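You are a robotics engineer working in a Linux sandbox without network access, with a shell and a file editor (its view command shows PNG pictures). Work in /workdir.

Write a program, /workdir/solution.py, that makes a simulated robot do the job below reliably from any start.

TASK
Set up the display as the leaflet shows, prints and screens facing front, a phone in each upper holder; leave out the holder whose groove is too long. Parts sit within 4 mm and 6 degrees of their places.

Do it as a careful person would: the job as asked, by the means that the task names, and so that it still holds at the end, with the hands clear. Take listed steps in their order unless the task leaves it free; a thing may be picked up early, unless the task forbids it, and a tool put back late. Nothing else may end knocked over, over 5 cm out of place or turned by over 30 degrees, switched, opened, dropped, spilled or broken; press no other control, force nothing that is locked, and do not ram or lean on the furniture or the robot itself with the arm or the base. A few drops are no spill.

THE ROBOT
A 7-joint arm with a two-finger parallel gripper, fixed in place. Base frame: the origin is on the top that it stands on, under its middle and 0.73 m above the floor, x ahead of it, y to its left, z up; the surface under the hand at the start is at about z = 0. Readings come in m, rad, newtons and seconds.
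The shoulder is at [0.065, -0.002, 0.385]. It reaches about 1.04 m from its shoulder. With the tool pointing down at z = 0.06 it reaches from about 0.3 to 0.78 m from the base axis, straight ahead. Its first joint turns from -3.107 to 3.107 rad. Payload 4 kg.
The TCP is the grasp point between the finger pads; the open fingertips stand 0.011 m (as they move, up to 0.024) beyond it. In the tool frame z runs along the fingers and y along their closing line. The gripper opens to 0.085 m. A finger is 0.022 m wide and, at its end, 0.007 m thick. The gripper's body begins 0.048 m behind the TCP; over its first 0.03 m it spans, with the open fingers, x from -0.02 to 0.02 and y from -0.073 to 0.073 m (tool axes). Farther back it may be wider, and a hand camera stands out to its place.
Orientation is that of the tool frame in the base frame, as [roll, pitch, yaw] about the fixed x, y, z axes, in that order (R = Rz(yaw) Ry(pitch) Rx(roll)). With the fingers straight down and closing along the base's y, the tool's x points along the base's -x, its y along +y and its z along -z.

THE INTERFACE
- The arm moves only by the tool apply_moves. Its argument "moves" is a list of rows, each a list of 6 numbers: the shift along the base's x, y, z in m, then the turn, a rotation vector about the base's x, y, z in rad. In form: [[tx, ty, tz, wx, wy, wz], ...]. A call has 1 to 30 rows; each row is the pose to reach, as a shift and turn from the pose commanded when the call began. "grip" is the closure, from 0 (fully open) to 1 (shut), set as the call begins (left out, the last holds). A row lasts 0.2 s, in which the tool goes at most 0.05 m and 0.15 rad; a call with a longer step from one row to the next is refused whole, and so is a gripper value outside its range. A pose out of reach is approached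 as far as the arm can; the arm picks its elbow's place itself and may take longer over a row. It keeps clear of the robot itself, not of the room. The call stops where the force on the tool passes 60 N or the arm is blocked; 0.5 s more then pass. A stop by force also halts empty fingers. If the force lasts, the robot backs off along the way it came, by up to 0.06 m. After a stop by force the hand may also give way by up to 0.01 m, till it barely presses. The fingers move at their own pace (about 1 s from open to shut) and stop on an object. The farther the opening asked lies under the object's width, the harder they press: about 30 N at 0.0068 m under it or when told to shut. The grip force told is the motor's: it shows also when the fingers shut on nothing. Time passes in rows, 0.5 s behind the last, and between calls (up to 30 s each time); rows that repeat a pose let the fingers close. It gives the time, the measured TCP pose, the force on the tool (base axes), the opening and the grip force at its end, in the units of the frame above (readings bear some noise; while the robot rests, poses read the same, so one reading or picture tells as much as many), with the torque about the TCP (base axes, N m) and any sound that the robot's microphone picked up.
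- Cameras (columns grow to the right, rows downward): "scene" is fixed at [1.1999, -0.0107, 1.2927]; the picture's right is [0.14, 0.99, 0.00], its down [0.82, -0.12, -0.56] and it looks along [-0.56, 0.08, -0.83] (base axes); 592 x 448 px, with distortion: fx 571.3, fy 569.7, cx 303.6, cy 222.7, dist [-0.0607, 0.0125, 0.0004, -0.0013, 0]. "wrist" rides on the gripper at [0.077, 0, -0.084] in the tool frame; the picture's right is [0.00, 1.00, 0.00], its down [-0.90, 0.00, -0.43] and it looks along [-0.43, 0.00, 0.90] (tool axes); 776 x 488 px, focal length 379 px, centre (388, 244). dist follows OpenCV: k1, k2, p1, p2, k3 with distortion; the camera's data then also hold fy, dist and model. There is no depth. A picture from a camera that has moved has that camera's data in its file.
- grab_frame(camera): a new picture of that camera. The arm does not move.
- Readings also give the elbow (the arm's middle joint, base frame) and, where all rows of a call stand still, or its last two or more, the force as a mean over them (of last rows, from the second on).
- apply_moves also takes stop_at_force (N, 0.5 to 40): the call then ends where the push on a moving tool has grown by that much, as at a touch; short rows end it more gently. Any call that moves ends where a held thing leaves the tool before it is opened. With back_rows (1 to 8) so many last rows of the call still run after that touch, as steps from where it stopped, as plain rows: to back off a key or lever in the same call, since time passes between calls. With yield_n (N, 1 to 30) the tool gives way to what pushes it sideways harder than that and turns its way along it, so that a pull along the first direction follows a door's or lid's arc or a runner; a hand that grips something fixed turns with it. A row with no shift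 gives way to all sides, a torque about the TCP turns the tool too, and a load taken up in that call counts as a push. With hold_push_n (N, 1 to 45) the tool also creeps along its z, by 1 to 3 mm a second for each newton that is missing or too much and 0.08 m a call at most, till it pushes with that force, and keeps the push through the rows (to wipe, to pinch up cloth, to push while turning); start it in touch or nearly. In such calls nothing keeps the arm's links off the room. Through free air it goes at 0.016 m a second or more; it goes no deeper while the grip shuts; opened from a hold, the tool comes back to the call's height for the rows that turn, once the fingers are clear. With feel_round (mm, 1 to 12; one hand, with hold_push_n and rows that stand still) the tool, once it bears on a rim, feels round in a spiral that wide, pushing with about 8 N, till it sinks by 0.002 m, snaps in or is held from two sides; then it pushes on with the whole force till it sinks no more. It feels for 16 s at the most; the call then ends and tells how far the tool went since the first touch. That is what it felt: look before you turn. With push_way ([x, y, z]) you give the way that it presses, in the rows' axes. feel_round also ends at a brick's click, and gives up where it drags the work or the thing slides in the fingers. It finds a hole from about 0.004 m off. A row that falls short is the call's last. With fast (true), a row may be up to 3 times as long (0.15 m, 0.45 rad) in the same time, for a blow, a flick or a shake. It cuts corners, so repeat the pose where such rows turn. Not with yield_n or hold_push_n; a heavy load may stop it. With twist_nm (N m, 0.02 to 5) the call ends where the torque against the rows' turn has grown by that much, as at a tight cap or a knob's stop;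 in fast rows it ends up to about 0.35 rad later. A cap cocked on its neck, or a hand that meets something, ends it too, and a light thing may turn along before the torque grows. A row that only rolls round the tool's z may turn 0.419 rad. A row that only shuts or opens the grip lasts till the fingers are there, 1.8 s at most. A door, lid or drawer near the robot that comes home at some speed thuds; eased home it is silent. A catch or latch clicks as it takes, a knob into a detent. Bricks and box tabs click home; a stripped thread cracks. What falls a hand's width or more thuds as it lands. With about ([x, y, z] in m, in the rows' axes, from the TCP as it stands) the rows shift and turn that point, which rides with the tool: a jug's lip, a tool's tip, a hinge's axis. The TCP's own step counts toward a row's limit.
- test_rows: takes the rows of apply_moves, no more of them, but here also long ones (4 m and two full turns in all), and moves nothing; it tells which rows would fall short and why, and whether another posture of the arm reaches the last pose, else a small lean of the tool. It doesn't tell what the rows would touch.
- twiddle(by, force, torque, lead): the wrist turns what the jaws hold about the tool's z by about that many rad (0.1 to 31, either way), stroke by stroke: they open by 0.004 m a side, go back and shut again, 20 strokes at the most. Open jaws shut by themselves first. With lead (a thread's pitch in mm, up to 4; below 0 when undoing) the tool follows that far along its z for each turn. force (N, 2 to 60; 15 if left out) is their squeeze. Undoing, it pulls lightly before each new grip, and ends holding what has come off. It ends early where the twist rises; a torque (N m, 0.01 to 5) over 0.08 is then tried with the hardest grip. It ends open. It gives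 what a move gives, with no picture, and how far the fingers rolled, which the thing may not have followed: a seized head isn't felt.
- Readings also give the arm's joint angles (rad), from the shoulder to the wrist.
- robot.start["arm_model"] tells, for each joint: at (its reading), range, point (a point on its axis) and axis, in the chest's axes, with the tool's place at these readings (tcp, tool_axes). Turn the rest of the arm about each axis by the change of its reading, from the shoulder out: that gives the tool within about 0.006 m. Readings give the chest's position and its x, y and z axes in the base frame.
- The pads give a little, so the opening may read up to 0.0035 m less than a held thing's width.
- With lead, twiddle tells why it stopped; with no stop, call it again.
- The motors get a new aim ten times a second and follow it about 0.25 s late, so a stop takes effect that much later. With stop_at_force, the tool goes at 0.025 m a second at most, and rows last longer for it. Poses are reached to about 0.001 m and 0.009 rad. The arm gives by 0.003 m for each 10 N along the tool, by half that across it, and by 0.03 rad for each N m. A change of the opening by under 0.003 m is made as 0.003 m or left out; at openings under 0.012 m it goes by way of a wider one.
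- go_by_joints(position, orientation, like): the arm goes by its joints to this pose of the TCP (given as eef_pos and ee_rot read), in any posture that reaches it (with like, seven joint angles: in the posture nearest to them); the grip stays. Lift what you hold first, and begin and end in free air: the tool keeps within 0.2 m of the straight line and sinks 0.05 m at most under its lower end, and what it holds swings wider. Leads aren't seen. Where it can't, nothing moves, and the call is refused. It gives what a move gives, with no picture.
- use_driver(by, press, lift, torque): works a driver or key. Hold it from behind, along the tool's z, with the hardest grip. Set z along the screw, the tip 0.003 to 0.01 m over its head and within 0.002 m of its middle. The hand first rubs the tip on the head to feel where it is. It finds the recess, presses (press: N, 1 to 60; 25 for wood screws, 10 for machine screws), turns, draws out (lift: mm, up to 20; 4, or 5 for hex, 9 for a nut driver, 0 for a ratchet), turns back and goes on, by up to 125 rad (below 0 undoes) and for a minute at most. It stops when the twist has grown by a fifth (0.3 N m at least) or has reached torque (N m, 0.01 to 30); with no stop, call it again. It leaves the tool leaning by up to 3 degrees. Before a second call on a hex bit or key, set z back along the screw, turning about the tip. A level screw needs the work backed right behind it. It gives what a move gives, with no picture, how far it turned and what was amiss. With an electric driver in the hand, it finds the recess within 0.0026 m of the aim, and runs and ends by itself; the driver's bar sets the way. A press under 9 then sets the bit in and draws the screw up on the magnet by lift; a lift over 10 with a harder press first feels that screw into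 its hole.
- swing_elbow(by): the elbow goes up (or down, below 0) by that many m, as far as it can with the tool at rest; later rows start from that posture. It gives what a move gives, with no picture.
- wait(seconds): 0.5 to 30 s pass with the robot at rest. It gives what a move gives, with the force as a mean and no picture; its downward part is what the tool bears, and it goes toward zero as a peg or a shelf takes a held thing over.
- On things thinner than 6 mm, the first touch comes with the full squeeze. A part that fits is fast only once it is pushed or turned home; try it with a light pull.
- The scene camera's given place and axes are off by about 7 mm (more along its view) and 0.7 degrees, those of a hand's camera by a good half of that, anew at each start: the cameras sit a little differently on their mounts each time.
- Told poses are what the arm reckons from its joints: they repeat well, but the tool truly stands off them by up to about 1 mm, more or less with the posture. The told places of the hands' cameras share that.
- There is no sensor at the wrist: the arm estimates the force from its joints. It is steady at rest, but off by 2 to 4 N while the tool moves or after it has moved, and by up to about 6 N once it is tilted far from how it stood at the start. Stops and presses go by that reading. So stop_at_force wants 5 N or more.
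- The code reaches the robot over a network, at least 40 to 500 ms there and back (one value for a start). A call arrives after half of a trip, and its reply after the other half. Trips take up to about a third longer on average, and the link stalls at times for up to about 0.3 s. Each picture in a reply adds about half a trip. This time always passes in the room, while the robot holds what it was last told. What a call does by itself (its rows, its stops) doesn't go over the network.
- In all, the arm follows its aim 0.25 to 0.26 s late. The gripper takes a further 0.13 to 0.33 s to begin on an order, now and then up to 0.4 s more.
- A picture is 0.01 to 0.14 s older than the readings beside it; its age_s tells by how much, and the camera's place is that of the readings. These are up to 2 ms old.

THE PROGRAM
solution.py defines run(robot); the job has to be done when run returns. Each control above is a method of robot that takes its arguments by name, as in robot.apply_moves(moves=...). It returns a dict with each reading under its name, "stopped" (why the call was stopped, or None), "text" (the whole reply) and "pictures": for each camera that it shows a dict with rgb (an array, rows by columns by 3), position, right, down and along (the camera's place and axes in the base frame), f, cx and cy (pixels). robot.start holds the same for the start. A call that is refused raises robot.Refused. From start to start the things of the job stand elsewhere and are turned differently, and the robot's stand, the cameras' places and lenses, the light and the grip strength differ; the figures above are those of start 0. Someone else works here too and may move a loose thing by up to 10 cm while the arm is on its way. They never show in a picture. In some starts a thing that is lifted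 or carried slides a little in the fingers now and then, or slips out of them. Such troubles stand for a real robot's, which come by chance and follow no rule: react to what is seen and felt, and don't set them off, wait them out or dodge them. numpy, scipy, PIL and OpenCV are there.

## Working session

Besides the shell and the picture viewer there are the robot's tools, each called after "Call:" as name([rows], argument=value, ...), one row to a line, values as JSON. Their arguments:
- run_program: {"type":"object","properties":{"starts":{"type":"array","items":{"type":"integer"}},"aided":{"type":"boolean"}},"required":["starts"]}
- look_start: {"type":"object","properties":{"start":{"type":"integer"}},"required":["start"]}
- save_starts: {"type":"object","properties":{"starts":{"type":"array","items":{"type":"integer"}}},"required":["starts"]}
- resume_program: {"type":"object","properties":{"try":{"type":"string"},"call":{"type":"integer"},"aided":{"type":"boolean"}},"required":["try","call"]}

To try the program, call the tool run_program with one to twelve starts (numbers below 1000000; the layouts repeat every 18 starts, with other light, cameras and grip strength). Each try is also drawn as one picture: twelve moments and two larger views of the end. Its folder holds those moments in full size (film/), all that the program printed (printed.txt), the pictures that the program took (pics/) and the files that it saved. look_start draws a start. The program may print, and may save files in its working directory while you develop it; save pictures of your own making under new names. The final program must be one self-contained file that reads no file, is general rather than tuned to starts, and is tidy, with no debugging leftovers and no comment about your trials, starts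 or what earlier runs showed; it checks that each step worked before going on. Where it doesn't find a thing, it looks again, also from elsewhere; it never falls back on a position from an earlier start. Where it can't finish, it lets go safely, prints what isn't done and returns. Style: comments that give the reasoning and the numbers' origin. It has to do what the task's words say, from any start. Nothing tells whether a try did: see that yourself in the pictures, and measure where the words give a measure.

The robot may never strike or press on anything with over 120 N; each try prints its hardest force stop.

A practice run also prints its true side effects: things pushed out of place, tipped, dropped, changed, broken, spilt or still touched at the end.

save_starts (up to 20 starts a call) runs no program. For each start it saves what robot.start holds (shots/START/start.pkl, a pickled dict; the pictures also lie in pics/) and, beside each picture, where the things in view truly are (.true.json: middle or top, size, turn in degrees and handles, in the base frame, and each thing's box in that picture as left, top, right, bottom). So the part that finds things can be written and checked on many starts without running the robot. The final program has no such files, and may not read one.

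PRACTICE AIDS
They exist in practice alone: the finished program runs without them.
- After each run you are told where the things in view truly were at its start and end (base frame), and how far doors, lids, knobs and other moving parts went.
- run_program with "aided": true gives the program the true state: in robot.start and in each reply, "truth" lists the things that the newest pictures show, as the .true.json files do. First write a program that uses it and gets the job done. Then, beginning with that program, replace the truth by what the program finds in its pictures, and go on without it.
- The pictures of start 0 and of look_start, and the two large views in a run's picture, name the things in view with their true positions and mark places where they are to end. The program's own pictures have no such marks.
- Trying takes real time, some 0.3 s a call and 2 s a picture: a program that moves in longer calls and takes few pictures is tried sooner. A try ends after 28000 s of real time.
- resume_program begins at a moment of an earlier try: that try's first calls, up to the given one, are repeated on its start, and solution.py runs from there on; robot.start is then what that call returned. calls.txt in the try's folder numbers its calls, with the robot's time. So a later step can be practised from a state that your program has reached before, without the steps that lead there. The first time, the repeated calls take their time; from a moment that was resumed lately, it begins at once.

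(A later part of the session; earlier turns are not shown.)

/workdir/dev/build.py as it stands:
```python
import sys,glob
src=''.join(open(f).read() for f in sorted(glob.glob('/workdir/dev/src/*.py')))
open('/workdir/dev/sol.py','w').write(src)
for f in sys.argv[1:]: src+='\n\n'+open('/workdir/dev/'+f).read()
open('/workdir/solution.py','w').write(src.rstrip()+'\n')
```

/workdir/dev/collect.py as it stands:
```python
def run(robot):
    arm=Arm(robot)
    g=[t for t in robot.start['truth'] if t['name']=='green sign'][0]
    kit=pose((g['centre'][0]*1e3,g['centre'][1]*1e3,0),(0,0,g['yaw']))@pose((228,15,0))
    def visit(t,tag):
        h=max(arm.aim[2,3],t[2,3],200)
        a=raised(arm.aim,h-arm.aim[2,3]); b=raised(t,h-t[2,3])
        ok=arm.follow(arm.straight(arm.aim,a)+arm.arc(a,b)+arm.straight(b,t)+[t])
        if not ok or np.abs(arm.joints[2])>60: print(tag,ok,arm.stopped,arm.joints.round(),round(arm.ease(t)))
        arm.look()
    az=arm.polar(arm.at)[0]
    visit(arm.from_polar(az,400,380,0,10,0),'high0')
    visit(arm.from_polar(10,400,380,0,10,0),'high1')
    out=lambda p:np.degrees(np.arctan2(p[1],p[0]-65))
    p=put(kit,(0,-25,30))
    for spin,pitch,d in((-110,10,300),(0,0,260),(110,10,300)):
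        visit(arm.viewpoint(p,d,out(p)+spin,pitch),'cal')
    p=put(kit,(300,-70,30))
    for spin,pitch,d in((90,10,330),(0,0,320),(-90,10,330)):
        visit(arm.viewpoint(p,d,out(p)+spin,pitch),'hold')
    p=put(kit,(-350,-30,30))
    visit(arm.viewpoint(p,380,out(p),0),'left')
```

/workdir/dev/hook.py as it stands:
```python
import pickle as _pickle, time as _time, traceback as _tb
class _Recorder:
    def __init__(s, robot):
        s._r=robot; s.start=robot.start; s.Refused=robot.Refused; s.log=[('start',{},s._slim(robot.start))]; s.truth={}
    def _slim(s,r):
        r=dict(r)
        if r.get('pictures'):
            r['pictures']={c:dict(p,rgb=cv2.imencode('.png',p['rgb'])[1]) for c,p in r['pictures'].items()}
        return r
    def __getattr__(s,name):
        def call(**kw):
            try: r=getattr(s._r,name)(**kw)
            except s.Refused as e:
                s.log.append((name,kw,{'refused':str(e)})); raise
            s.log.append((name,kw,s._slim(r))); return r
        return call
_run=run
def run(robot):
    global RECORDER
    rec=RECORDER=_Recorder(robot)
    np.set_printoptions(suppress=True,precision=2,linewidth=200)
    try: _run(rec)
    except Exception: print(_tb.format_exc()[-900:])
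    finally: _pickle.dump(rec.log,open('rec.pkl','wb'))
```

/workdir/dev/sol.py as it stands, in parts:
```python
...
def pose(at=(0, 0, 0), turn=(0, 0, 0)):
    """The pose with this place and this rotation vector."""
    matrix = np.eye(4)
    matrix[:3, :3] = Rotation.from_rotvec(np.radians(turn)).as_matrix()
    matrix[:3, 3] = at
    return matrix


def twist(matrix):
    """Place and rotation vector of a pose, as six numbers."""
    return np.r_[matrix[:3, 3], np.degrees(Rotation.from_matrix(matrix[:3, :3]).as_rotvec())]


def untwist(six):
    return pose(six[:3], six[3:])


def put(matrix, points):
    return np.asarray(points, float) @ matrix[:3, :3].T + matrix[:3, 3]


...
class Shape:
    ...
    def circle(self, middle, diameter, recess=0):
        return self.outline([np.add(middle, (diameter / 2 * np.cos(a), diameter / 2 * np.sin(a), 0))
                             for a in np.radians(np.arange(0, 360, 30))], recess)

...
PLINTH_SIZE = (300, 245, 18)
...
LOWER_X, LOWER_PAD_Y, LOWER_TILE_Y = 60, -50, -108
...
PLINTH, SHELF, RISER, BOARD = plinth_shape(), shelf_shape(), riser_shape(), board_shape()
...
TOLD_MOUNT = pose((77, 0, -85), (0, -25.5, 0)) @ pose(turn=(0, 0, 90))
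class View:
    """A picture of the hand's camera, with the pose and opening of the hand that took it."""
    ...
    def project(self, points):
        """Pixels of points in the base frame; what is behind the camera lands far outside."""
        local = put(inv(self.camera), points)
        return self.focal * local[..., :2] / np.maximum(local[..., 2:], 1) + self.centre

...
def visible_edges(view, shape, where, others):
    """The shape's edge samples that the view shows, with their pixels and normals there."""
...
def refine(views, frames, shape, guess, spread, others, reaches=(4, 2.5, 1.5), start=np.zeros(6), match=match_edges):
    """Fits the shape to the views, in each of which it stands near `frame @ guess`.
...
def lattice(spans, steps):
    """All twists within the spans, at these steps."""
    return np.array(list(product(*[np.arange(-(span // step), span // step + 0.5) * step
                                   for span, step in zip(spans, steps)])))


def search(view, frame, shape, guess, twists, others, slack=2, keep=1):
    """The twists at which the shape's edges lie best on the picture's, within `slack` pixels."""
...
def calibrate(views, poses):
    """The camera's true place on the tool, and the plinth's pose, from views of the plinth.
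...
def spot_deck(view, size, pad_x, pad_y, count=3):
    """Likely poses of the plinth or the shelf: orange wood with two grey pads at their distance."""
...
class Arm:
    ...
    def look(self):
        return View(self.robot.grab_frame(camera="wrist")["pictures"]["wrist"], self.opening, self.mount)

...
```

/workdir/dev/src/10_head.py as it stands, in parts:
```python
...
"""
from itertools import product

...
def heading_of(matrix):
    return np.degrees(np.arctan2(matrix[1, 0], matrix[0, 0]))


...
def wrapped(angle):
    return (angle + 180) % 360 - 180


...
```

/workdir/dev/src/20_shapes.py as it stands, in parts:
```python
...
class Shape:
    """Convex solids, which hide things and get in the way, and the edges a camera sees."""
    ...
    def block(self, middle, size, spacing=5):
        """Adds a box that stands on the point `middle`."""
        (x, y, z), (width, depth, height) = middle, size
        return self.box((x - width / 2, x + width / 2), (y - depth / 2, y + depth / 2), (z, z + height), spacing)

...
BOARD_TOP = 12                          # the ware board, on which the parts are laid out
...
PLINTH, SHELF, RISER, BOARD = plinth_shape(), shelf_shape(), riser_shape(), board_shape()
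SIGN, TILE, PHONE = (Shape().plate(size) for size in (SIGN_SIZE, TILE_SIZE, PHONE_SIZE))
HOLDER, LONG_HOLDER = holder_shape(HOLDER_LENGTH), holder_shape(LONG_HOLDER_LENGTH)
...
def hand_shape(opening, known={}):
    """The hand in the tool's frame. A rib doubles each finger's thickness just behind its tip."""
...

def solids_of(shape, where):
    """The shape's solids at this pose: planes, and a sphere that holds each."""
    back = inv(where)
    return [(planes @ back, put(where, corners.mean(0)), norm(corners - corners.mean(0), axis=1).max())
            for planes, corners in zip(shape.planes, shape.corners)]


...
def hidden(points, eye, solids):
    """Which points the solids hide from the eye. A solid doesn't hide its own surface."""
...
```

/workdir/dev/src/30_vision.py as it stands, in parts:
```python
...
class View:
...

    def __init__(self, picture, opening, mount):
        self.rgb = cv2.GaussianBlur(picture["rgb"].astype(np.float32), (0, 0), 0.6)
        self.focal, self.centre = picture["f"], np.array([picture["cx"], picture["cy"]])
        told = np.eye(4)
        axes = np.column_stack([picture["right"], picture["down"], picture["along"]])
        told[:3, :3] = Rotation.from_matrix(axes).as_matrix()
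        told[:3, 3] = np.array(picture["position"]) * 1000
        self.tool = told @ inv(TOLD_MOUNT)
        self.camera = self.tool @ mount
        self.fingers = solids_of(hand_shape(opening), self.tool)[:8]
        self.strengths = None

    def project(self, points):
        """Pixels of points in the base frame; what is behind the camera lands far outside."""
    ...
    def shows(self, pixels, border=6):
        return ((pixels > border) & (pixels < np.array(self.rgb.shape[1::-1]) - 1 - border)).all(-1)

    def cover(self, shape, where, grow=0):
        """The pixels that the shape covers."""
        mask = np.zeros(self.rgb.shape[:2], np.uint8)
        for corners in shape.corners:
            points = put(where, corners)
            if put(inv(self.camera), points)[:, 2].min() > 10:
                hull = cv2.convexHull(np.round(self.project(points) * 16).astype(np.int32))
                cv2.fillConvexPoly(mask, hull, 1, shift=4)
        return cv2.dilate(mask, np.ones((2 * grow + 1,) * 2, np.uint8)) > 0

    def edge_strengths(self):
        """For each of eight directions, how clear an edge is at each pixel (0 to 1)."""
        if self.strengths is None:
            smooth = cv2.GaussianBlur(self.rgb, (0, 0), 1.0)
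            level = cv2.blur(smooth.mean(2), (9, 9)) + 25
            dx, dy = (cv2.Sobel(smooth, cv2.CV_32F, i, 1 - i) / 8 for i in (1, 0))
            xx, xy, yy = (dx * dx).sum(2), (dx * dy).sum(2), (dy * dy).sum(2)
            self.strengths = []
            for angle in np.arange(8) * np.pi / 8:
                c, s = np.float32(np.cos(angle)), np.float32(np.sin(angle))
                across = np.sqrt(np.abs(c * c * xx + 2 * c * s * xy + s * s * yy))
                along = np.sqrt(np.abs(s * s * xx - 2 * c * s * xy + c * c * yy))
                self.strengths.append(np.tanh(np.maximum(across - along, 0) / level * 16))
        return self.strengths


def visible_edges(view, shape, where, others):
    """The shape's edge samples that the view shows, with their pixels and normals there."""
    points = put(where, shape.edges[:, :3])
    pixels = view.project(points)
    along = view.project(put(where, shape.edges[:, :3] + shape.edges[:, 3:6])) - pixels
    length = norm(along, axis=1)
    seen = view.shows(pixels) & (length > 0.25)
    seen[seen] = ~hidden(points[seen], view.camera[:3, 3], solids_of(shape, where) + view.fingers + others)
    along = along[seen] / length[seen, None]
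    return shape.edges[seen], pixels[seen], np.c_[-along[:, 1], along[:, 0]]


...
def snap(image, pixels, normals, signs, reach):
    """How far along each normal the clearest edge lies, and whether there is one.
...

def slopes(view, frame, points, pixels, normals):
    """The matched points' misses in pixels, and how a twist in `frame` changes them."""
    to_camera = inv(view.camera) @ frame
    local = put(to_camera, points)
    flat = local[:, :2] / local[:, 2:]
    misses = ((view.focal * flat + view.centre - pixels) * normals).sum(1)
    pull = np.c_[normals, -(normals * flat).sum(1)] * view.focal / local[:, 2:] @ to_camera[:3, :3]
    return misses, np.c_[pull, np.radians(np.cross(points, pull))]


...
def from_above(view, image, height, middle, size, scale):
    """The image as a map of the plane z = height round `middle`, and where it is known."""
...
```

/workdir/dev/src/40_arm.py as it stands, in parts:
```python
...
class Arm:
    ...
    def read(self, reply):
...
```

View /tmp/a.png

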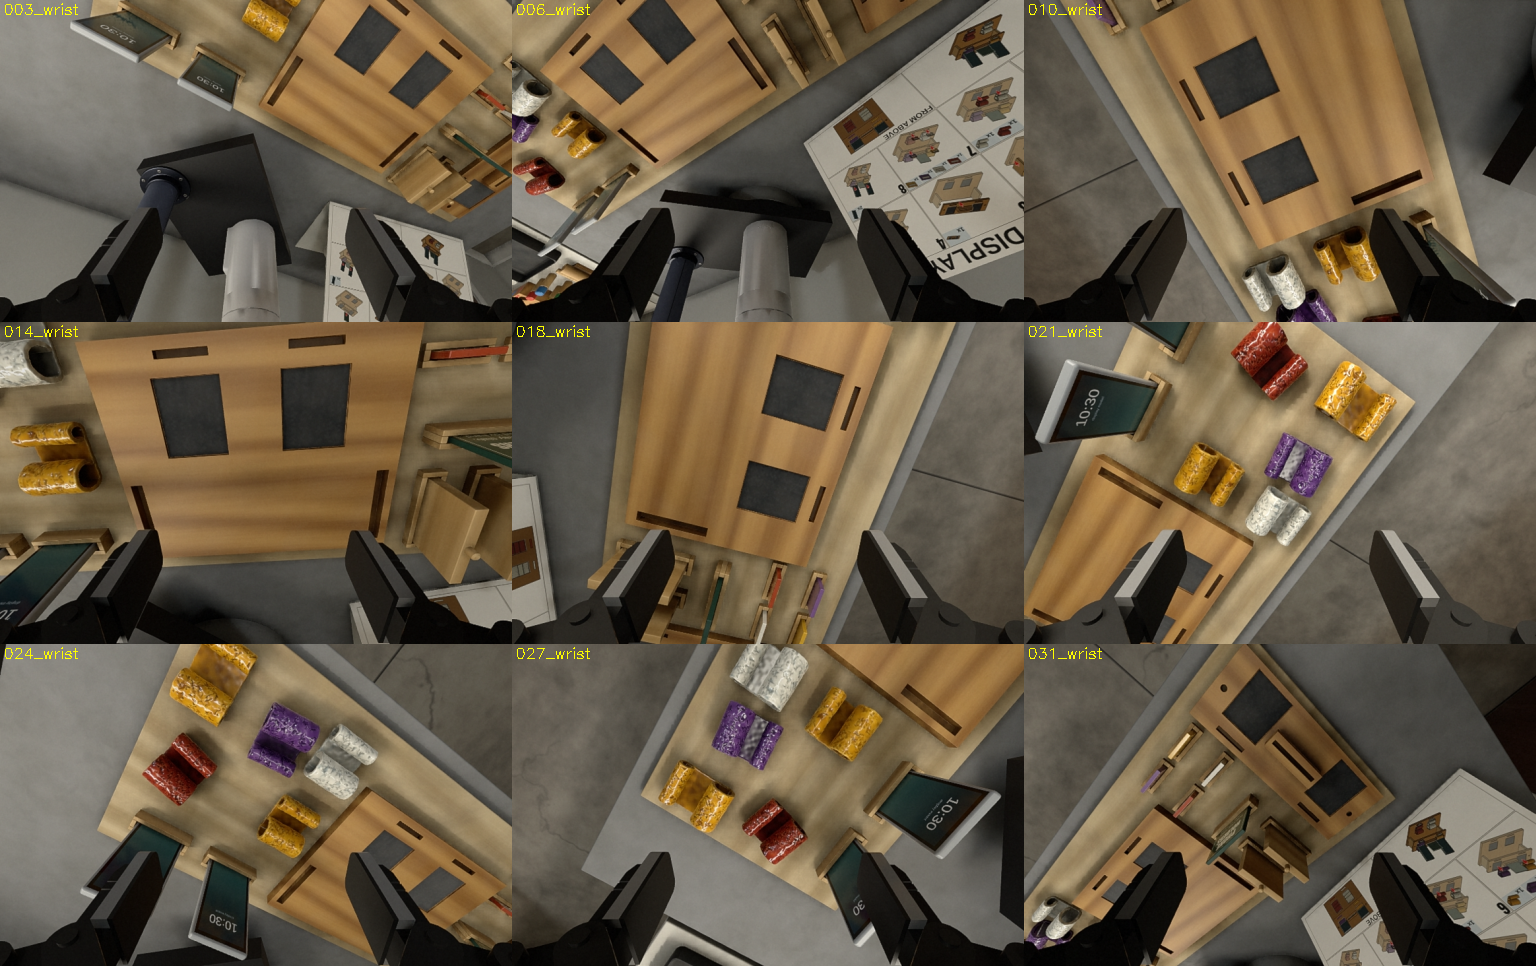

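```bash
cd /workdir/dev; cat > lib.py <<'EOF'
import pickle, sys, time, json, glob
sys.path.insert(0,'/workdir/dev')
from sol import *
import sol
np.set_printoptions(suppress=True,precision=2,linewidth=200)
def load(run):
    log=pickle.load(open(f'/workdir/runs/{run}/rec.pkl','rb'))
    return log
def pic(p): return dict(p,rgb=cv2.imdecode(p['rgb'],1))
def views_of(log,mount=TOLD_MOUNT):
    out=[];w=85
    for i,(n,kw,r) in enumerate(log):
        if 'width' in r: w=r['width']*1000
        if n=='grab_frame' and 'wrist' in r.get('pictures',{}):
            v=View(pic(r['pictures']['wrist']),w,mount); v.index=i; v.raw=pic(r['pictures']['wrist'])['rgb']; v.truth=r.get('truth'); out.append(v)
    return out
def truekit(s):
    import cam
    o,K=cam.kit(s); M=np.eye(4); M[:3,:3]=K; M[:3,3]=o*1000; return M
def draw(view,items,scale=2,img=None):
    im=cv2.resize(view.raw[:,:,::-1].copy(),None,fx=scale,fy=scale,interpolation=cv2.INTER_CUBIC) if img is None else img
    for shape,where,col in items:
        if len(shape.edges):
            e,px,n=visible_edges(view,shape,where,[])
            for p in px: cv2.circle(im,tuple(np.round(((p+.5)*scale-.5)*16).astype(int)),12,col,-1,cv2.LINE_AA,4)
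        else:
            for c in shape.corners:
                h=cv2.convexHull(np.round(((view.project(put(where,c))+.5)*scale-.5)*16).astype(np.int32))
                cv2.polylines(im,[h],True,col,1,cv2.LINE_AA,4)
    return im
def crop(im,c,w,h,scale=1):
    x=int(np.clip(c[0]*scale-w/2,0,max(0,im.shape[1]-w)));y=int(np.clip(c[1]*scale-h/2,0,max(0,im.shape[0]-h)))
    o=im[y:y+h,x:x+w]
    return cv2.copyMakeBorder(o,0,h-o.shape[0],0,w-o.shape[1],cv2.BORDER_CONSTANT)
def sheet(ims,cols,out='/tmp/a.png'):
    ims=list(ims)
    while len(ims)%cols: ims.append(ims[0]*0)
    cv2.imwrite(out,np.vstack([np.hstack(ims[i:i+cols]) for i in range(0,len(ims),cols)]))
EOF
python3 build.py collect.py hook.py
cat > t1.py <<'EOF'
from lib import *
for s in (2,7,15):
    log=load(f'009_start{s}'); vs=views_of(log); K=truekit(s)@pose((0,0,12))
    print('start',s)
    poses=[]
    for k,v in enumerate(vs[:5]):
        t=time.time()
        c=spot_deck(v,PLINTH_SIZE,LOWER_X,LOWER_PAD_Y)
        res=[]
        for g in c:
            tw=search(v,g,PLINTH,np.eye(4),lattice((12,12,12,0,0,4),(3,3,4,1,1,1)),[],slack=3)[0]
            o,share,n=refine([v],[g],PLINTH,np.eye(4),(10,10,10,1,1,3),[],reaches=(7,4,2.5,1.5),start=tw)
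            res.append((share,n,g@untwist(o)))
            print(k,twist(inv(K)@g),'->',twist(inv(K)@res[-1][2]),round(share,2),n)
        poses.append(max(res,key=lambda r:r[0])[2])
        print(round(time.time()-t,2))
    m,P=calibrate(vs[2:5],poses[2:5])
    print('mount',twist(inv(TOLD_MOUNT)@m),'plinth',twist(inv(K)@P))
EOF
python3 t1.py
```

```text
start 2
0 [-0.1   4.58  0.    0.    0.    1.  ] -> [ 2.18  3.59 -2.9  -0.05 -0.09 -0.14] 1.0 335
0 [  -2.93 -100.08    0.      0.      0.    177.  ] -> [  1.83 -96.46  -2.61   0.03  -0.04 179.81] 0.54 262
0 [  14.04  -83.1     0.     -0.     -0.   -167.  ] -> [   9.71  -85.53  -10.65    0.27   -0.16 -174.15] 0.2 306
1.34
1 [0.   5.33 0.   0.   0.   1.  ] -> [ 3.63  2.89 -2.99  0.07 -0.24 -0.06] 1.0 442
1 [   0.   -102.15    0.      0.      0.    177.  ] -> [  3.91 -97.18  -4.03  -0.72  -0.33 179.9 ] 0.52 375
1 [  11.32  -85.18    0.     -0.     -0.   -167.  ] -> [   9.89 -100.79   12.8     0.97   -0.31 -167.57] 0.18 361
1.27
2 [0.12 1.62 0.   0.   0.   1.  ] -> [ 2.32 -0.29 -3.91 -0.02 -0.03 -0.13] 0.97 474
2 [   0.12 -100.2     0.     -0.     -0.   -179.  ] -> [   2.06 -100.3    -3.79    0.04   -0.26  179.85] 0.43 557
2 [-11.2  -94.54   0.     0.     0.   165.  ] -> [  -6.46 -108.39   -6.33   -1.75    0.48  169.79] 0.13 555
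1.39
3 [  -0.06  -98.42    0.     -0.     -0.   -179.  ] -> [  1.26 -95.91  -2.76  -0.11   0.19 179.85] 0.62 414
3 [-0.06  3.4   0.    0.    0.    1.  ] -> [ 1.52  4.01 -2.92 -0.16 -0.11 -0.15] 0.98 539
3 [-11.38 -92.76   0.     0.     0.   165.  ] -> [  -7.79 -105.21   -3.21    0.14    0.37  170.03] 0.17 387
1.36
4 [-2.19 -1.58  0.    0.    0.    1.  ] -> [-1.25  0.91 -3.55  0.23  0.22 -0.11] 1.0 448
4 [  -2.19  -97.75    0.     -0.     -0.   -179.  ] -> [ -1.39 -99.29  -3.26   0.51   0.48 179.88] 0.51 490
4 [ 11.95   1.24   0.     0.     0.   -15.  ] -> [ 5.28 -9.25  0.3   0.79 -0.47 -9.38] 0.17 465
1.39
mount [-0.4  -1.04 -4.    0.02  0.09  0.14] plinth [ 0.85  1.16  0.01  0.    0.   -0.23]
start 7
0 [-0.01 -0.79  0.    0.    0.    1.  ] -> [ 2.56 -0.96  4.54 -0.04  0.15 -0.15] 0.99 530
0 [  -0.01 -102.62    0.     -0.     -0.   -179.  ] -> [   2.21 -101.01    4.47    0.22   -0.06  179.84] 0.62 400
0 [-14.15  -3.62   0.     0.     0.    17.  ] -> [-6.68  6.27  8.08 -0.29  1.62 11.39] 0.2 559
1.32
1 [-0.26 -4.01  0.    0.    0.    1.  ] -> [-0.18 -3.83  4.16  0.04 -0.11 -0.1 ] 0.96 481
1 [   2.57 -103.01    0.     -0.     -0.   -179.  ] -> [  -0.31 -103.66    3.99    0.09    0.54 -179.98] 0.54 388
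1 [ 13.88  -6.84   0.     0.     0.   -15.  ] -> [ 5.41  5.2   9.34 -1.18 -0.56 -9.89] 0.2 520
1.32
2 [   0.77 -103.13    0.     -0.     -0.   -179.  ] -> [  -0.74 -101.22    5.42   -0.22    0.36  179.78] 0.41 549
2 [ 0.77 -1.31  0.    0.    0.    1.  ] -> [-0.38 -1.11  5.1  -0.08 -0.16 -0.21] 0.94 470
2 [ 12.09  -1.31   0.     0.     0.   -15.  ] -> [10.55  8.72  6.81  0.04 -0.12 -9.88] 0.2 454
1.38
3 [   3.8  -102.65    0.     -0.     -0.   -179.  ] -> [   1.22 -101.95    5.45    0.14    0.06  179.8 ] 0.65 393
3 [ 0.97 -3.66  0.    0.    0.    1.  ] -> [ 1.57 -2.06  5.38 -0.13  0.04 -0.22] 0.99 509
3 [ 15.11  -0.83   0.     0.     0.   -15.  ] -> [11.24  8.33  5.57  1.23 -0.66 -9.56] 0.17 511
1.37
4 [   1.2   -99.71    0.     -0.     -0.   -179.  ] -> [  1.23 -98.91   6.02   0.27   0.18 179.75] 0.47 526
4 [1.2  2.11 0.   0.   0.   1.  ] -> [ 1.61  1.12  5.45 -0.16  0.19 -0.24] 0.99 456
4 [ 12.51   2.11   0.     0.     0.   -15.  ] -> [ 8.91 -9.25  6.52  0.64 -0.93 -9.51] 0.2 469
1.36
mount [ 1.25 -0.37  5.48  0.05 -0.03 -0.01] plinth [ 0.86 -0.19  0.01 -0.01  0.   -0.22]
start 15
0 [ 4.2  -4.11  0.    0.    0.    2.  ] -> [ 4.94 -1.13  1.43 -0.38 -0.49  0.26] 0.94 572
0 [   4.2  -100.11    0.      0.      0.    178.  ] -> [   5.48  -99.72   -1.87    0.01    0.66 -179.57] 0.46 491
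0 [  16.2  -100.11    0.     -0.     -0.   -166.  ] -> [  15.43 -110.92    3.48    2.29   -0.2  -170.23] 0.19 470
1.38
1 [  1.14 -98.75   0.     0.     0.   178.  ] -> [   5.4  -100.54    0.95    0.22   -1.32 -179.63] 0.48 496
1 [ 1.14 -2.75  0.    0.    0.    2.  ] -> [ 4.97 -0.65  0.65 -0.27 -0.52  0.25] 0.93 572
1 [  17.14  -98.75    0.     -0.     -0.   -166.  ] -> [  14.53 -110.58    1.34    3.17    0.78 -171.01] 0.21 474
1.39
2 [   3.  -105.2    0.    -0.    -0.  -178. ] -> [   0.45 -104.94    1.93   -0.41   -0.39 -179.59] 0.41 552
2 [-1.  -5.2  0.   0.   0.   2. ] -> [-0.32 -4.9   1.49 -0.25  0.21  0.43] 0.96 472
2 [ -13.  -101.2    0.     0.     0.   166. ] -> [  -7.97 -113.7    -1.14   -0.82   -0.7   170.69] 0.13 530
1.36
3 [ -0.29 -98.11   0.     0.     0.   178.  ] -> [   3.51 -100.7     3.02    0.51   -0.69 -179.68] 0.65 397
3 [-0.29 -2.11  0.    0.    0.    2.  ] -> [ 2.92 -0.77  2.28 -0.45 -0.39  0.33] 1.0 514
3 [  15.71 -102.11    0.     -0.     -0.   -166.  ] -> [  13.45 -110.29    2.53    0.76    0.53 -170.62] 0.14 404
1.27
4 [ 1.66  2.48  0.    0.    0.   -2.  ] -> [-1.83  1.82  1.71  0.52  0.17  0.36] 0.97 454
4 [ -2.34 -97.52   0.     0.     0.   178.  ] -> [  -1.09  -98.33    0.74   -0.95    0.35 -179.67] 0.42 524
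4 [   9.66  -97.52    0.     -0.     -0.   -166.  ] -> [   6.46 -107.69   -1.86   -2.4     0.41 -170.81] 0.15 476
1.32
mount [ 0.95 -2.83  1.24 -0.23  0.4   0.2 ] plinth [ 0.04 -1.26  0.   -0.    0.    0.32]
```

```bash
cd /workdir/dev; cat > t2.py <<'EOF'
from lib import *
ims=[]
for s in range(18):
    st=pickle.load(open(f'/workdir/shots/{s}/start.pkl','rb'))
    p=st['pictures']['wrist']; v=View(p,85,TOLD_MOUNT); v.raw=p['rgb']
    T=json.load(open(f'/workdir/shots/{s}/pics/000_scene.true.json'))['things']
    K=truekit(s)
    bm=v.cover(Shape().block((300,-40,11),(270,290,1),100),K)
    fing=v.cover(hand_shape(85),v.tool,3)
    row=[];allm=fing.copy()
    ms={}
    for t in T:
        if 'holder' in t['name'] or 'phone' in t['name']:
            W=pose((t['centre'][0]*1e3,t['centre'][1]*1e3,12),(0,0,t['yaw']+(90 if 'holder' in t['name'] else 0)))
            m=v.cover(HOLDER if 'holder' in t['name'] else PHONE,W); allm|=cv2.dilate(m.astype(np.uint8),np.ones((15,15)))>0
            if 'holder' in t['name']: ms[t['name'][:3]]=(cv2.erode(m.astype(np.uint8),np.ones((9,9)))>0)&~fing
    bm&=~allm
    if bm.sum()<200: continue
    b=np.median(v.rgb[bm],0)
    out=f'{s} board {b.round()}'
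    for k in ('yel','whi','red','pur'):
        if k in ms and ms[k].sum()>200:
            c=np.log((np.median(v.rgb[ms[k]],0)+4)/(b+4)); out+=f' {k} [{c[0]-c[1]:.2f} {c[2]-c[1]:.2f} L{c[1]:.2f}]'
    print(out); ims.append(cv2.resize(p['rgb'][:,:,::-1],None,fx=.4,fy=.4,interpolation=cv2.INTER_AREA))
sheet(ims,5)
EOF
python3 t2.py
```

```text
0 board [169. 145. 109.] yel [0.14 -0.50 L-0.00] whi [-0.11 0.19 L0.33] red [0.68 0.02 L-0.89] pur [0.19 0.70 L-0.60]
1 board [156. 134.  98.] yel [0.22 -1.41 L-0.10] whi [-0.12 0.20 L0.41] pur [0.12 0.61 L-0.47]
2 board [159. 136. 100.]
3 board [155. 134.  98.] whi [-0.11 0.18 L0.23]
4 board [143. 125.  96.] whi [-0.11 0.16 L0.04]
5 board [181. 159. 123.] yel [0.18 -0.73 L-0.02] whi [-0.11 0.19 L0.28] red [0.98 -0.28 L-1.41] pur [0.13 0.61 L-0.48]
7 board [135. 117.  86.] yel [0.17 -0.96 L0.02] whi [-0.11 0.19 L0.34] red [0.71 -0.08 L-1.01] pur [0.32 0.87 L-0.82]
9 board [170. 137.  98.] yel [0.25 -0.90 L-0.89] whi [-0.10 0.17 L-0.09]
11 board [206. 168. 122.] whi [-0.07 0.11 L-0.28]
15 board [156. 126.  94.] whi [-0.16 0.23 L0.27] pur [0.30 0.97 L-1.06]
17 board [150. 129.  90.] whi [-0.12 0.21 L0.36] pur [0.23 0.75 L-0.68]
```

View /tmp/a.png

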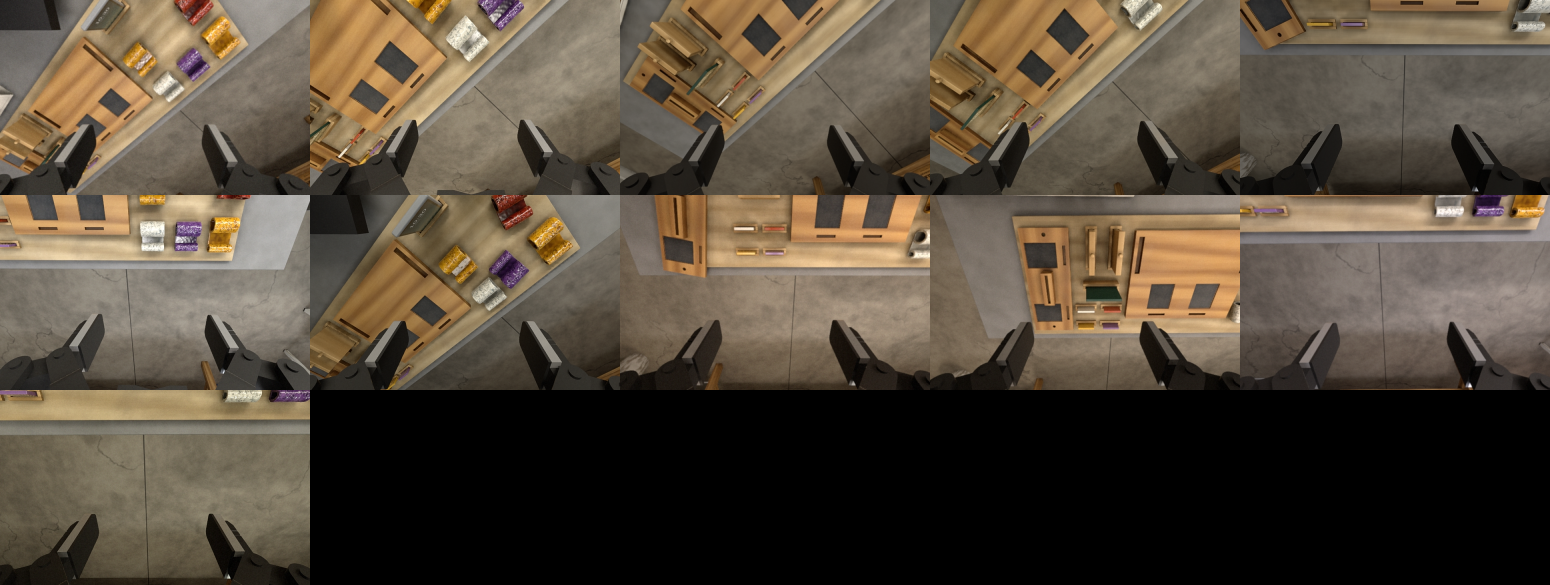

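```bash
cd /workdir/dev; cat > t3.py <<'EOF'
from lib import *
def calib(vs):
    poses=[]
    for v in vs:
        res=[]
        for g in spot_deck(v,PLINTH_SIZE,LOWER_X,LOWER_PAD_Y,2):
            tw=search(v,g,PLINTH,np.eye(4),lattice((12,12,12,0,0,4),(3,3,4,1,1,1)),[],slack=3)[0]
            o,share,n=refine([v],[g],PLINTH,np.eye(4),(10,10,10,1,1,3),[],reaches=(7,4,2.5,1.5),start=tw)
            res.append((share,n,g@untwist(o)))
        poses.append(max(res,key=lambda r:r[0])[2])
    return calibrate(vs,poses)
if __name__=='__main__':
    D={}
    for s in (2,7,15):
        log=load(f'009_start{s}'); vs=views_of(log); D[s]=calib(vs[2:5])
    pickle.dump(D,open('cal009.pkl','wb'))
EOF
python3 t3.py
cat > t4.py <<'EOF'
from lib import *
D=pickle.load(open('cal009.pkl','rb'))
ims=[]
for s in (2,7,15):
    m,P=D[s]; vs=views_of(load(f'009_start{s}'),m)
    strip=Shape().block((0,-165,-1),(280,40,1),100)
    b=np.median(np.concatenate([v.rgb[v.cover(strip,P)&~v.cover(hand_shape(85),v.tool,3)] for v in vs[2:5]]),0)
    print(b)
    for v in vs[5:7]:
        c=np.log((v.rgb+4)/(b+4)); a=c[...,0]-c[...,1]; bb=c[...,2]-c[...,1]
        o=np.dstack([128+bb*250,128+c[...,1]*0,128+a*250]).clip(0,255).astype(np.uint8)
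        ctr=v.project(put(P,(300,-70,20)))
        ims+= [crop(v.raw[:,:,::-1],ctr,380,300),crop(o,ctr,380,300)]
sheet(ims,4)
EOF
python3 t4.py
```

```text
[196.86 170.52 127.31]
[163.2  142.18 105.16]
[212.67 181.67 145.15]
```

View /tmp/a.png

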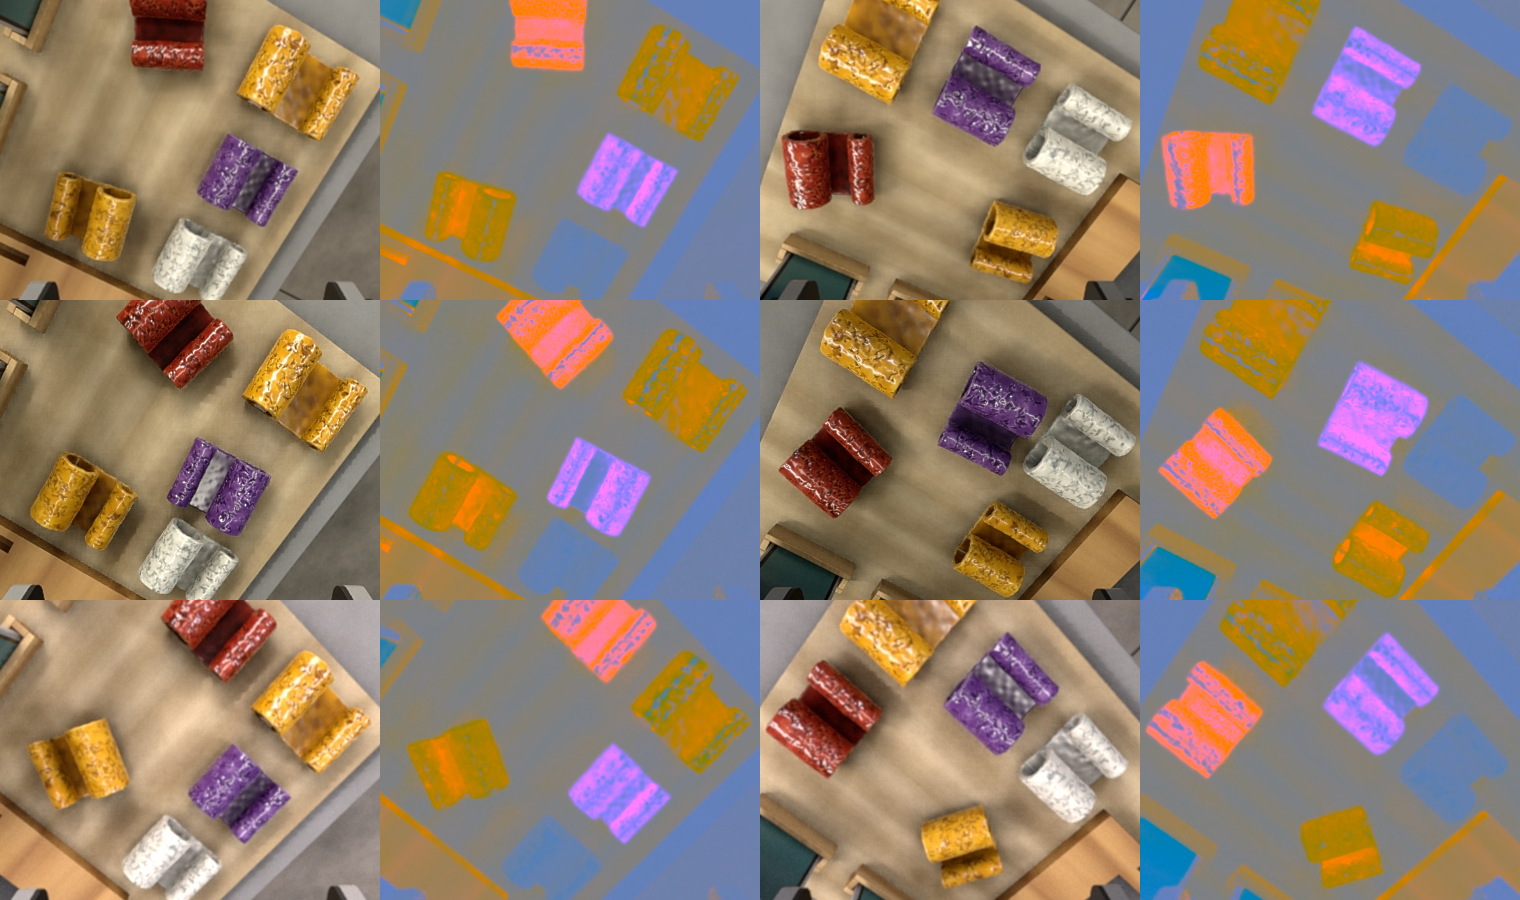

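```bash
cd /workdir/dev; python3 - <<'EOF'
s=open('src/30_vision.py').read()
s=s.replace('''    def __init__(self, picture, opening, mount):
        self.rgb = cv2.GaussianBlur(picture["rgb"].astype(np.float32), (0, 0), 0.6)
''','''    def __init__(self, picture, opening, mount, balance=(1, 1, 1)):
        self.rgb = cv2.GaussianBlur(picture["rgb"].astype(np.float32), (0, 0), 0.6) * np.float32(balance)
''')
s=s.replace('''        self.strengths = None

    def project''','''        self.strengths, self.glazes = None, {}

    def project''')
s=s.replace('''

def visible_edges(''','''
    def glaze(self, colour):
        """How much each pixel looks like the colour: from -1 on wood over 0 on grey to 1.

        Ratios of the channels don't change with shade. Grey and all kinds of wood lie on one
        line in them; yellow is on one side of it, red and purple are on the other.
        """
        if colour not in self.glazes:
            level = np.log(self.rgb + 6)
            red, blue = level[..., 0] - level[..., 1], level[..., 2] - level[..., 1]
            aside, grey = red + 0.58 * blue, np.tanh((0.11 - np.hypot(red, blue)) / 0.04)
            if colour == "white":
                lit = level[..., 1] - np.percentile(level[::4, ::4, 1], 85) + 0.9    # felt is darker
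                likeness = np.minimum(grey, np.tanh(lit / 0.15))
            else:
                margin = {"yellow": -aside - 0.1, "red": np.minimum(aside - 0.2, 0.12 - blue),
                          "purple": np.minimum(aside - 0.2, blue - 0.05)}[colour]
                likeness = np.maximum(np.tanh(margin / 0.08), (grey - 1) / 2)        # glare is grey
            self.glazes[colour] = cv2.morphologyEx(likeness, cv2.MORPH_CLOSE, np.ones((3, 3), np.uint8))
        return self.glazes[colour]


def visible_edges(''')
s=s.replace('''def slopes(''','''def match_outline(colour):
    """A way to pair a rounded shape's outline with the border of a patch of this colour."""
    def match(view, shape, where, others, reach):
        points, normals = [], []
        for corners in shape.corners:
            pixels = view.project(put(where, corners)).astype(np.float32)
            ring = cv2.convexHull(pixels, returnPoints=False)[:, 0]
            for start, end in zip(ring, np.roll(ring, -1)):
                side = pixels[end] - pixels[start]
                count = int(min(norm(side) / 4 + 0.7, 25))
                for share in (np.arange(count) + 0.5) / max(count, 1):
                    points.append(corners[start] + share * (corners[end] - corners[start]))
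                    normals.append(np.array([-side[1], side[0]]) / norm(side))
        points, normals = np.reshape(points, (-1, 3)), np.reshape(normals, (-1, 2))
        pixels = view.project(put(where, points))
        seen = view.shows(pixels)
        beside = np.round(pixels[seen] - 2.5 * normals[seen]).astype(int)
        seen[seen] = ~view.cover(shape, where)[beside[:, 1], beside[:, 0]]
        seen[seen] = ~hidden(put(where, points[seen]), view.camera[:3, 3], view.fingers + others)
        points, pixels, normals = points[seen], pixels[seen], normals[seen]
        if not len(points):
            return points, pixels, normals, 0
        image = np.dstack([view.glaze(colour) * 40 + 100] * 3)
        shift, found = snap(image, pixels, normals, np.ones(len(pixels)), reach)
        return points[found], (pixels + shift[:, None] * normals)[found], normals[found], len(points)
    return match


def slopes(''')
open('src/30_vision.py','w').write(s)
EOF
python3 build.py collect.py hook.py
sed -i 's/def views_of(log,mount=TOLD_MOUNT):/def views_of(log,mount=TOLD_MOUNT,balance=(1,1,1)):/; s/v=View(pic(r\[.pictures.\]\[.wrist.\]),w,mount)/v=View(pic(r["pictures"]["wrist"]),w,mount,balance)/' lib.py
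cat > t4.py <<'EOF'
from lib import *
D=pickle.load(open('cal009.pkl','rb'))
ims=[];B={}
for s in (2,7,15):
    m,P=D[s]; log=load(f'009_start{s}'); vs=views_of(log,m)
    strip=Shape().block((0,-165,-1),(280,40,1),100)
    b=np.median(np.concatenate([v.rgb[v.cover(strip,P)&~v.cover(hand_shape(85),v.tool,3)] for v in vs[2:5]]),0)
    bal=b[1]/b*np.exp([.11,0,-.19]); B[s]=bal
    vs=views_of(log,m,bal)
    for v in vs[7:8]:
        ctr=v.project(put(P,(270,-70,20)))
        for c in ('yellow','red','purple','white'):
            ims.append(crop(cv2.cvtColor((128+127*v.glaze(c)).astype(np.uint8),cv2.COLOR_GRAY2BGR),ctr,380,300))
sheet(ims,4); pickle.dump(B,open('bal009.pkl','wb'))
EOF
python3 t4.py
```

```text
(no output)
```

View /tmp/a.png

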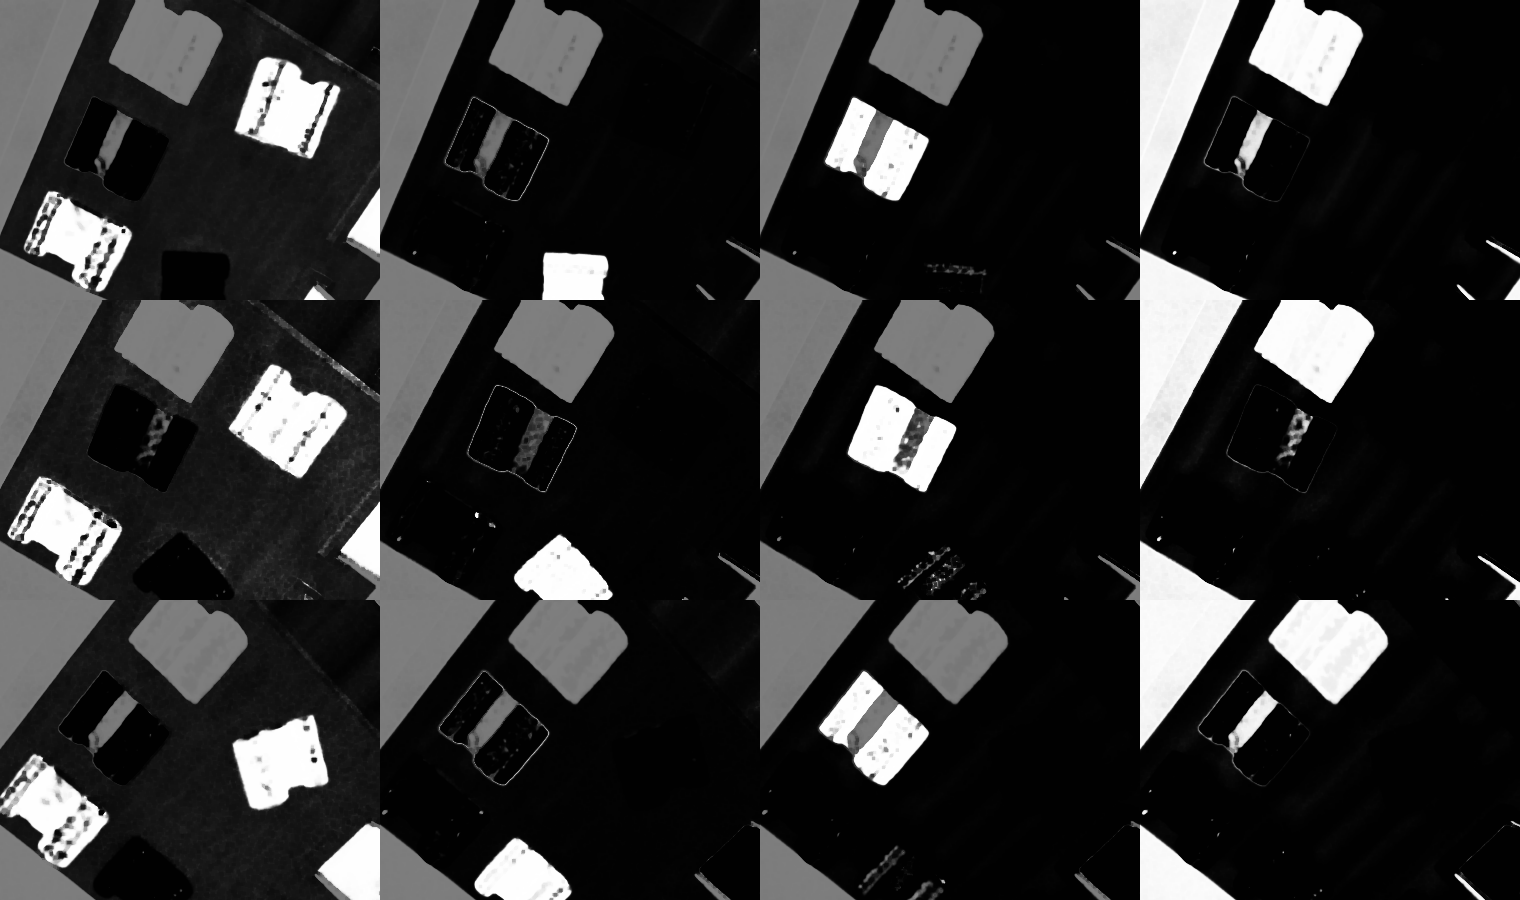

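```bash
cd /workdir/dev; python3 - <<'EOF'
s=open('src/20_shapes.py').read()
old=s[s.index('def solids_of'):]
new='''Solid = namedtuple("Solid", "planes corners middle radius")


def solids_of(shape, where):
    back, solids = inv(where), []
    for planes, corners in zip(shape.planes, shape.corners):
        corners = put(where, corners)
        middle = corners.mean(0)
        solids.append(Solid(planes @ back, corners, middle, norm(corners - middle, axis=1).max()))
    return solids


def clearance(points, solids, enough=40):
    """The least distance of the points from the solids (never too much), up to `enough`."""
    least, low, high = enough, points.min(0), points.max(0)
    for planes, corners, _, _ in solids:
        if (corners.min(0) < high + least).all() and (corners.max(0) > low - least).all():
            least = min(least, (planes[:, :3] @ points.T + planes[:, 3:]).max(0).min())
    return least


def hidden(points, eye, solids):
    """Which points the solids hide from the eye. A solid doesn't hide its own surface."""
    result = np.zeros(len(points), bool)
    for planes, *_ in solids:
        start = planes[:, :3] @ eye + planes[:, 3] + 0.3
        rate = (points - eye) @ planes[:, :3].T
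        rate[np.abs(rate) < 1e-9] = 1e-9
        crossing = -start / rate
        enters = np.where(rate < 0, crossing, 0).max(1)
        leaves = np.where(rate > 0, crossing, 1).min(1)
        result |= (enters < np.minimum(leaves, 1)) & (enters > 0)
    return result


'''
open('src/20_shapes.py','w').write(s.replace(old,new))
s=open('src/10_head.py').read()
s=s.replace('from itertools import product','from collections import namedtuple\nfrom itertools import product')
open('src/10_head.py','w').write(s)
s=open('src/30_vision.py').read()
old=s[s.index('    def cover('):s.index('    def edge_strengths')]
new='''    def cover(self, solids, grow=0):
        """The pixels that the solids cover."""
        mask = np.zeros(self.rgb.shape[:2], np.uint8)
        for solid in solids:
            pixels = np.clip(self.project(solid.corners), -20000, 20000)
            cv2.fillConvexPoly(mask, cv2.convexHull(np.round(pixels * 16).astype(np.int32)), 1, shift=4)
        return cv2.dilate(mask, np.ones((2 * grow + 1,) * 2, np.uint8)) > 0

'''
s=s.replace(old,new)
s=s.replace('~view.cover(shape, where)[','~view.cover(solids_of(shape, where))[')
s=s.replace('''                likeness = np.minimum(grey, np.tanh(lit / 0.15))
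''','''                likeness = np.minimum(grey, np.tanh(lit / 0.15))
                likeness[~self.cover(self.wood) & (likeness > 0)] *= 0.1             # the table is grey too
                likeness = cv2.morphologyEx(likeness, cv2.MORPH_OPEN, np.ones((3, 3), np.uint8))
''')
s=s.replace('''{"yellow": -aside - 0.1, "red": np.minimum(aside - 0.2, 0.12 - blue),
                          "purple"''','''{"yellow": np.minimum(-aside - 0.1, red), "red": np.minimum(aside - 0.2, 0.12 - blue),
                          "purple"''')
s=s.replace('cv2.MORPH_CLOSE, np.ones((3, 3), np.uint8))','cv2.MORPH_CLOSE, np.ones((5, 5), np.uint8))')
s=s.replace("self.strengths, self.glazes = None, {}","self.strengths, self.glazes, self.wood = None, {}, []")
s=s.rstrip()+'''


def spot_colour(views, colour, middle, count):
    """Likely places of holders: where all views that show a spot see the colour there."""
    scale, total, weight = 4, 0, 0.3
    for view in views:
        likeness, known, places = from_above(view, view.glaze(colour), BOARD_TOP + 20, middle, 300, scale)
        total, weight = total + likeness * known, weight + known
    score = cv2.GaussianBlur(np.float32(total / weight), (0, 0), 15 / scale)
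    found = []
    while len(found) < count and score.max() > 0.2:
        place = places[np.unravel_index(score.argmax(), score.shape)]
        found.append(pose((*place, BOARD_TOP)))
        score[norm(places - place, axis=2) < 50] = -1
    return found


def evidence(view, colour, where, others):
    """The likeness to the colour, but 0 where the fingers or other things are in front."""
    eye = view.camera[:3, 3]
    nearer = [solid for solid in others
              if solid.radius < 120 and norm(solid.middle - eye) < norm(where[:3, 3] - eye) - 30]
    return view.glaze(colour) * ~view.cover(view.fingers + nearer, 2)


def search_outline(views, colour, shape, guesses, others, span=18):
    """For each guess, the shift along the table at which the shape covers most of the colour."""
    shifts = lattice((span, span, 0), (2, 2, 1))
    maps = [cv2.copyMakeBorder(evidence(view, colour, guesses[0], others), *[80] * 4, cv2.BORDER_CONSTANT)
            for view in views]
    found = []
    for guess in guesses:
        solids, score = solids_of(shape, guess), np.zeros(len(shifts))
        middle = np.mean([solid.middle for solid in solids], axis=0)
        for view, likeness in zip(views, maps):
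            cover = view.cover(solids).astype(np.uint8)
            x, y, width, height = cv2.boundingRect(cover)
            if width:
                sums = cv2.matchTemplate(likeness[y:y + height + 160, x:x + width + 160],
                                         np.float32(cover[y:y + height, x:x + width]), cv2.TM_CCORR)
                column, row = np.clip(view.project(middle + shifts) - view.project(middle) + 80.5, 0, 160).astype(int).T
                score += sums[row, column]
        found.append((score.max(), pose(shifts[score.argmax()]) @ guess))
    return [where for _, where in sorted(found, key=lambda entry: -entry[0])]


def covered(views, colour, shape, where, others):
    """The sum of the evidence under the shape, and the number of pixels that bear on it."""
    values = np.concatenate([evidence(view, colour, where, others)[view.cover(solids_of(shape, where))]
                             for view in views])
    return values.sum(), np.count_nonzero(values)


'''
open('src/30_vision.py','w').write(s)
EOF
python3 build.py collect.py hook.py
cat > t5.py <<'EOF'
from lib import *
D=pickle.load(open('cal009.pkl','rb'));B=pickle.load(open('bal009.pkl','rb'))
ims=[]
for s in (2,7,15):
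    m,P=D[s]; log=load(f'009_start{s}'); vs=views_of(log,m,B[s])[5:8]
    T={t['name']:t for t in log[0][2]['truth']}
    for v in vs: v.wood=solids_of(BOARD,P@pose((0,-20,0)))[:1]
    others=sum([solids_of(PHONE,P@pose((x,95,0))) for x in (240,355)],[])
    items=[]
    for c in ('yellow','red','purple','white'):
        t0=time.time()
        for g in spot_colour(vs,c,P[:2,3],3):
            res=[]
            for nm,shape in (('n',HOLDER),('L',LONG_HOLDER))[:2 if c=='yellow' else 1]:
                cands=search_outline(vs,c,shape,[g@pose(turn=(0,0,h)) for h in range(0,360,15)],others)[:2]
                cands+=[cands[0]@pose(turn=(0,0,180))]
                for w in cands:
                    o,share,n=refine(vs,[w]*3,shape,np.eye(4),(10,10,.3,.1,.1,10),others,(8,4,2.5),match=match_outline(c))
                    W=w@untwist(o); sc,cnt=covered(vs,c,shape,W,others)
                    res.append((sc,nm,share,cnt,W,shape))
            res.sort(key=lambda r:-r[0]); sc,nm,share,cnt,W,shape=res[0]
            t=T[('long ' if nm=='L' else '')+c+' phone holder']
            Wt=pose((t['centre'][0]*1e3,t['centre'][1]*1e3,12),(0,0,t['yaw']+90))
            print(s,c,twist(inv(Wt)@W)[[0,1,5]],round(sc/cnt,2),[(int(r[0]),r[1],round(r[2],2),int(wrapped(heading_of(r[4])-heading_of(W)))) for r in res],round(time.time()-t0,1))
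            items.append((shape,W,(0,255,0)))
    for v in vs: ims.append(crop(draw(v,items,1.5),v.project(put(P,(300,-70,20))),520,440,1.5))
sheet(ims,3)
EOF
python3 t5.py | sed 's/np.float64//g'
```

```text
2 yellow [ 1.89 -2.37 -0.74] 0.78 [(13979, 'n', (0.63), 0), (13974, 'n', (0.64), 0), (12147, 'n', (0.53), -179), (11807, 'L', (0.49), 0), (11796, 'L', (0.49), 0), (10158, 'L', (0.48), -179)] 0.5Traceback (most recent call last):
  File "/workdir/dev/t5.py", line 22, in <module>
    t=T[('long ' if nm=='L' else '')+c+' phone holder']
      ~^^^^^^^^^^^^^^^^^^^^^^^^^^^^^^^^^^^^^^^^^^^^^^^^
KeyError: 'long yellow phone holder'
```

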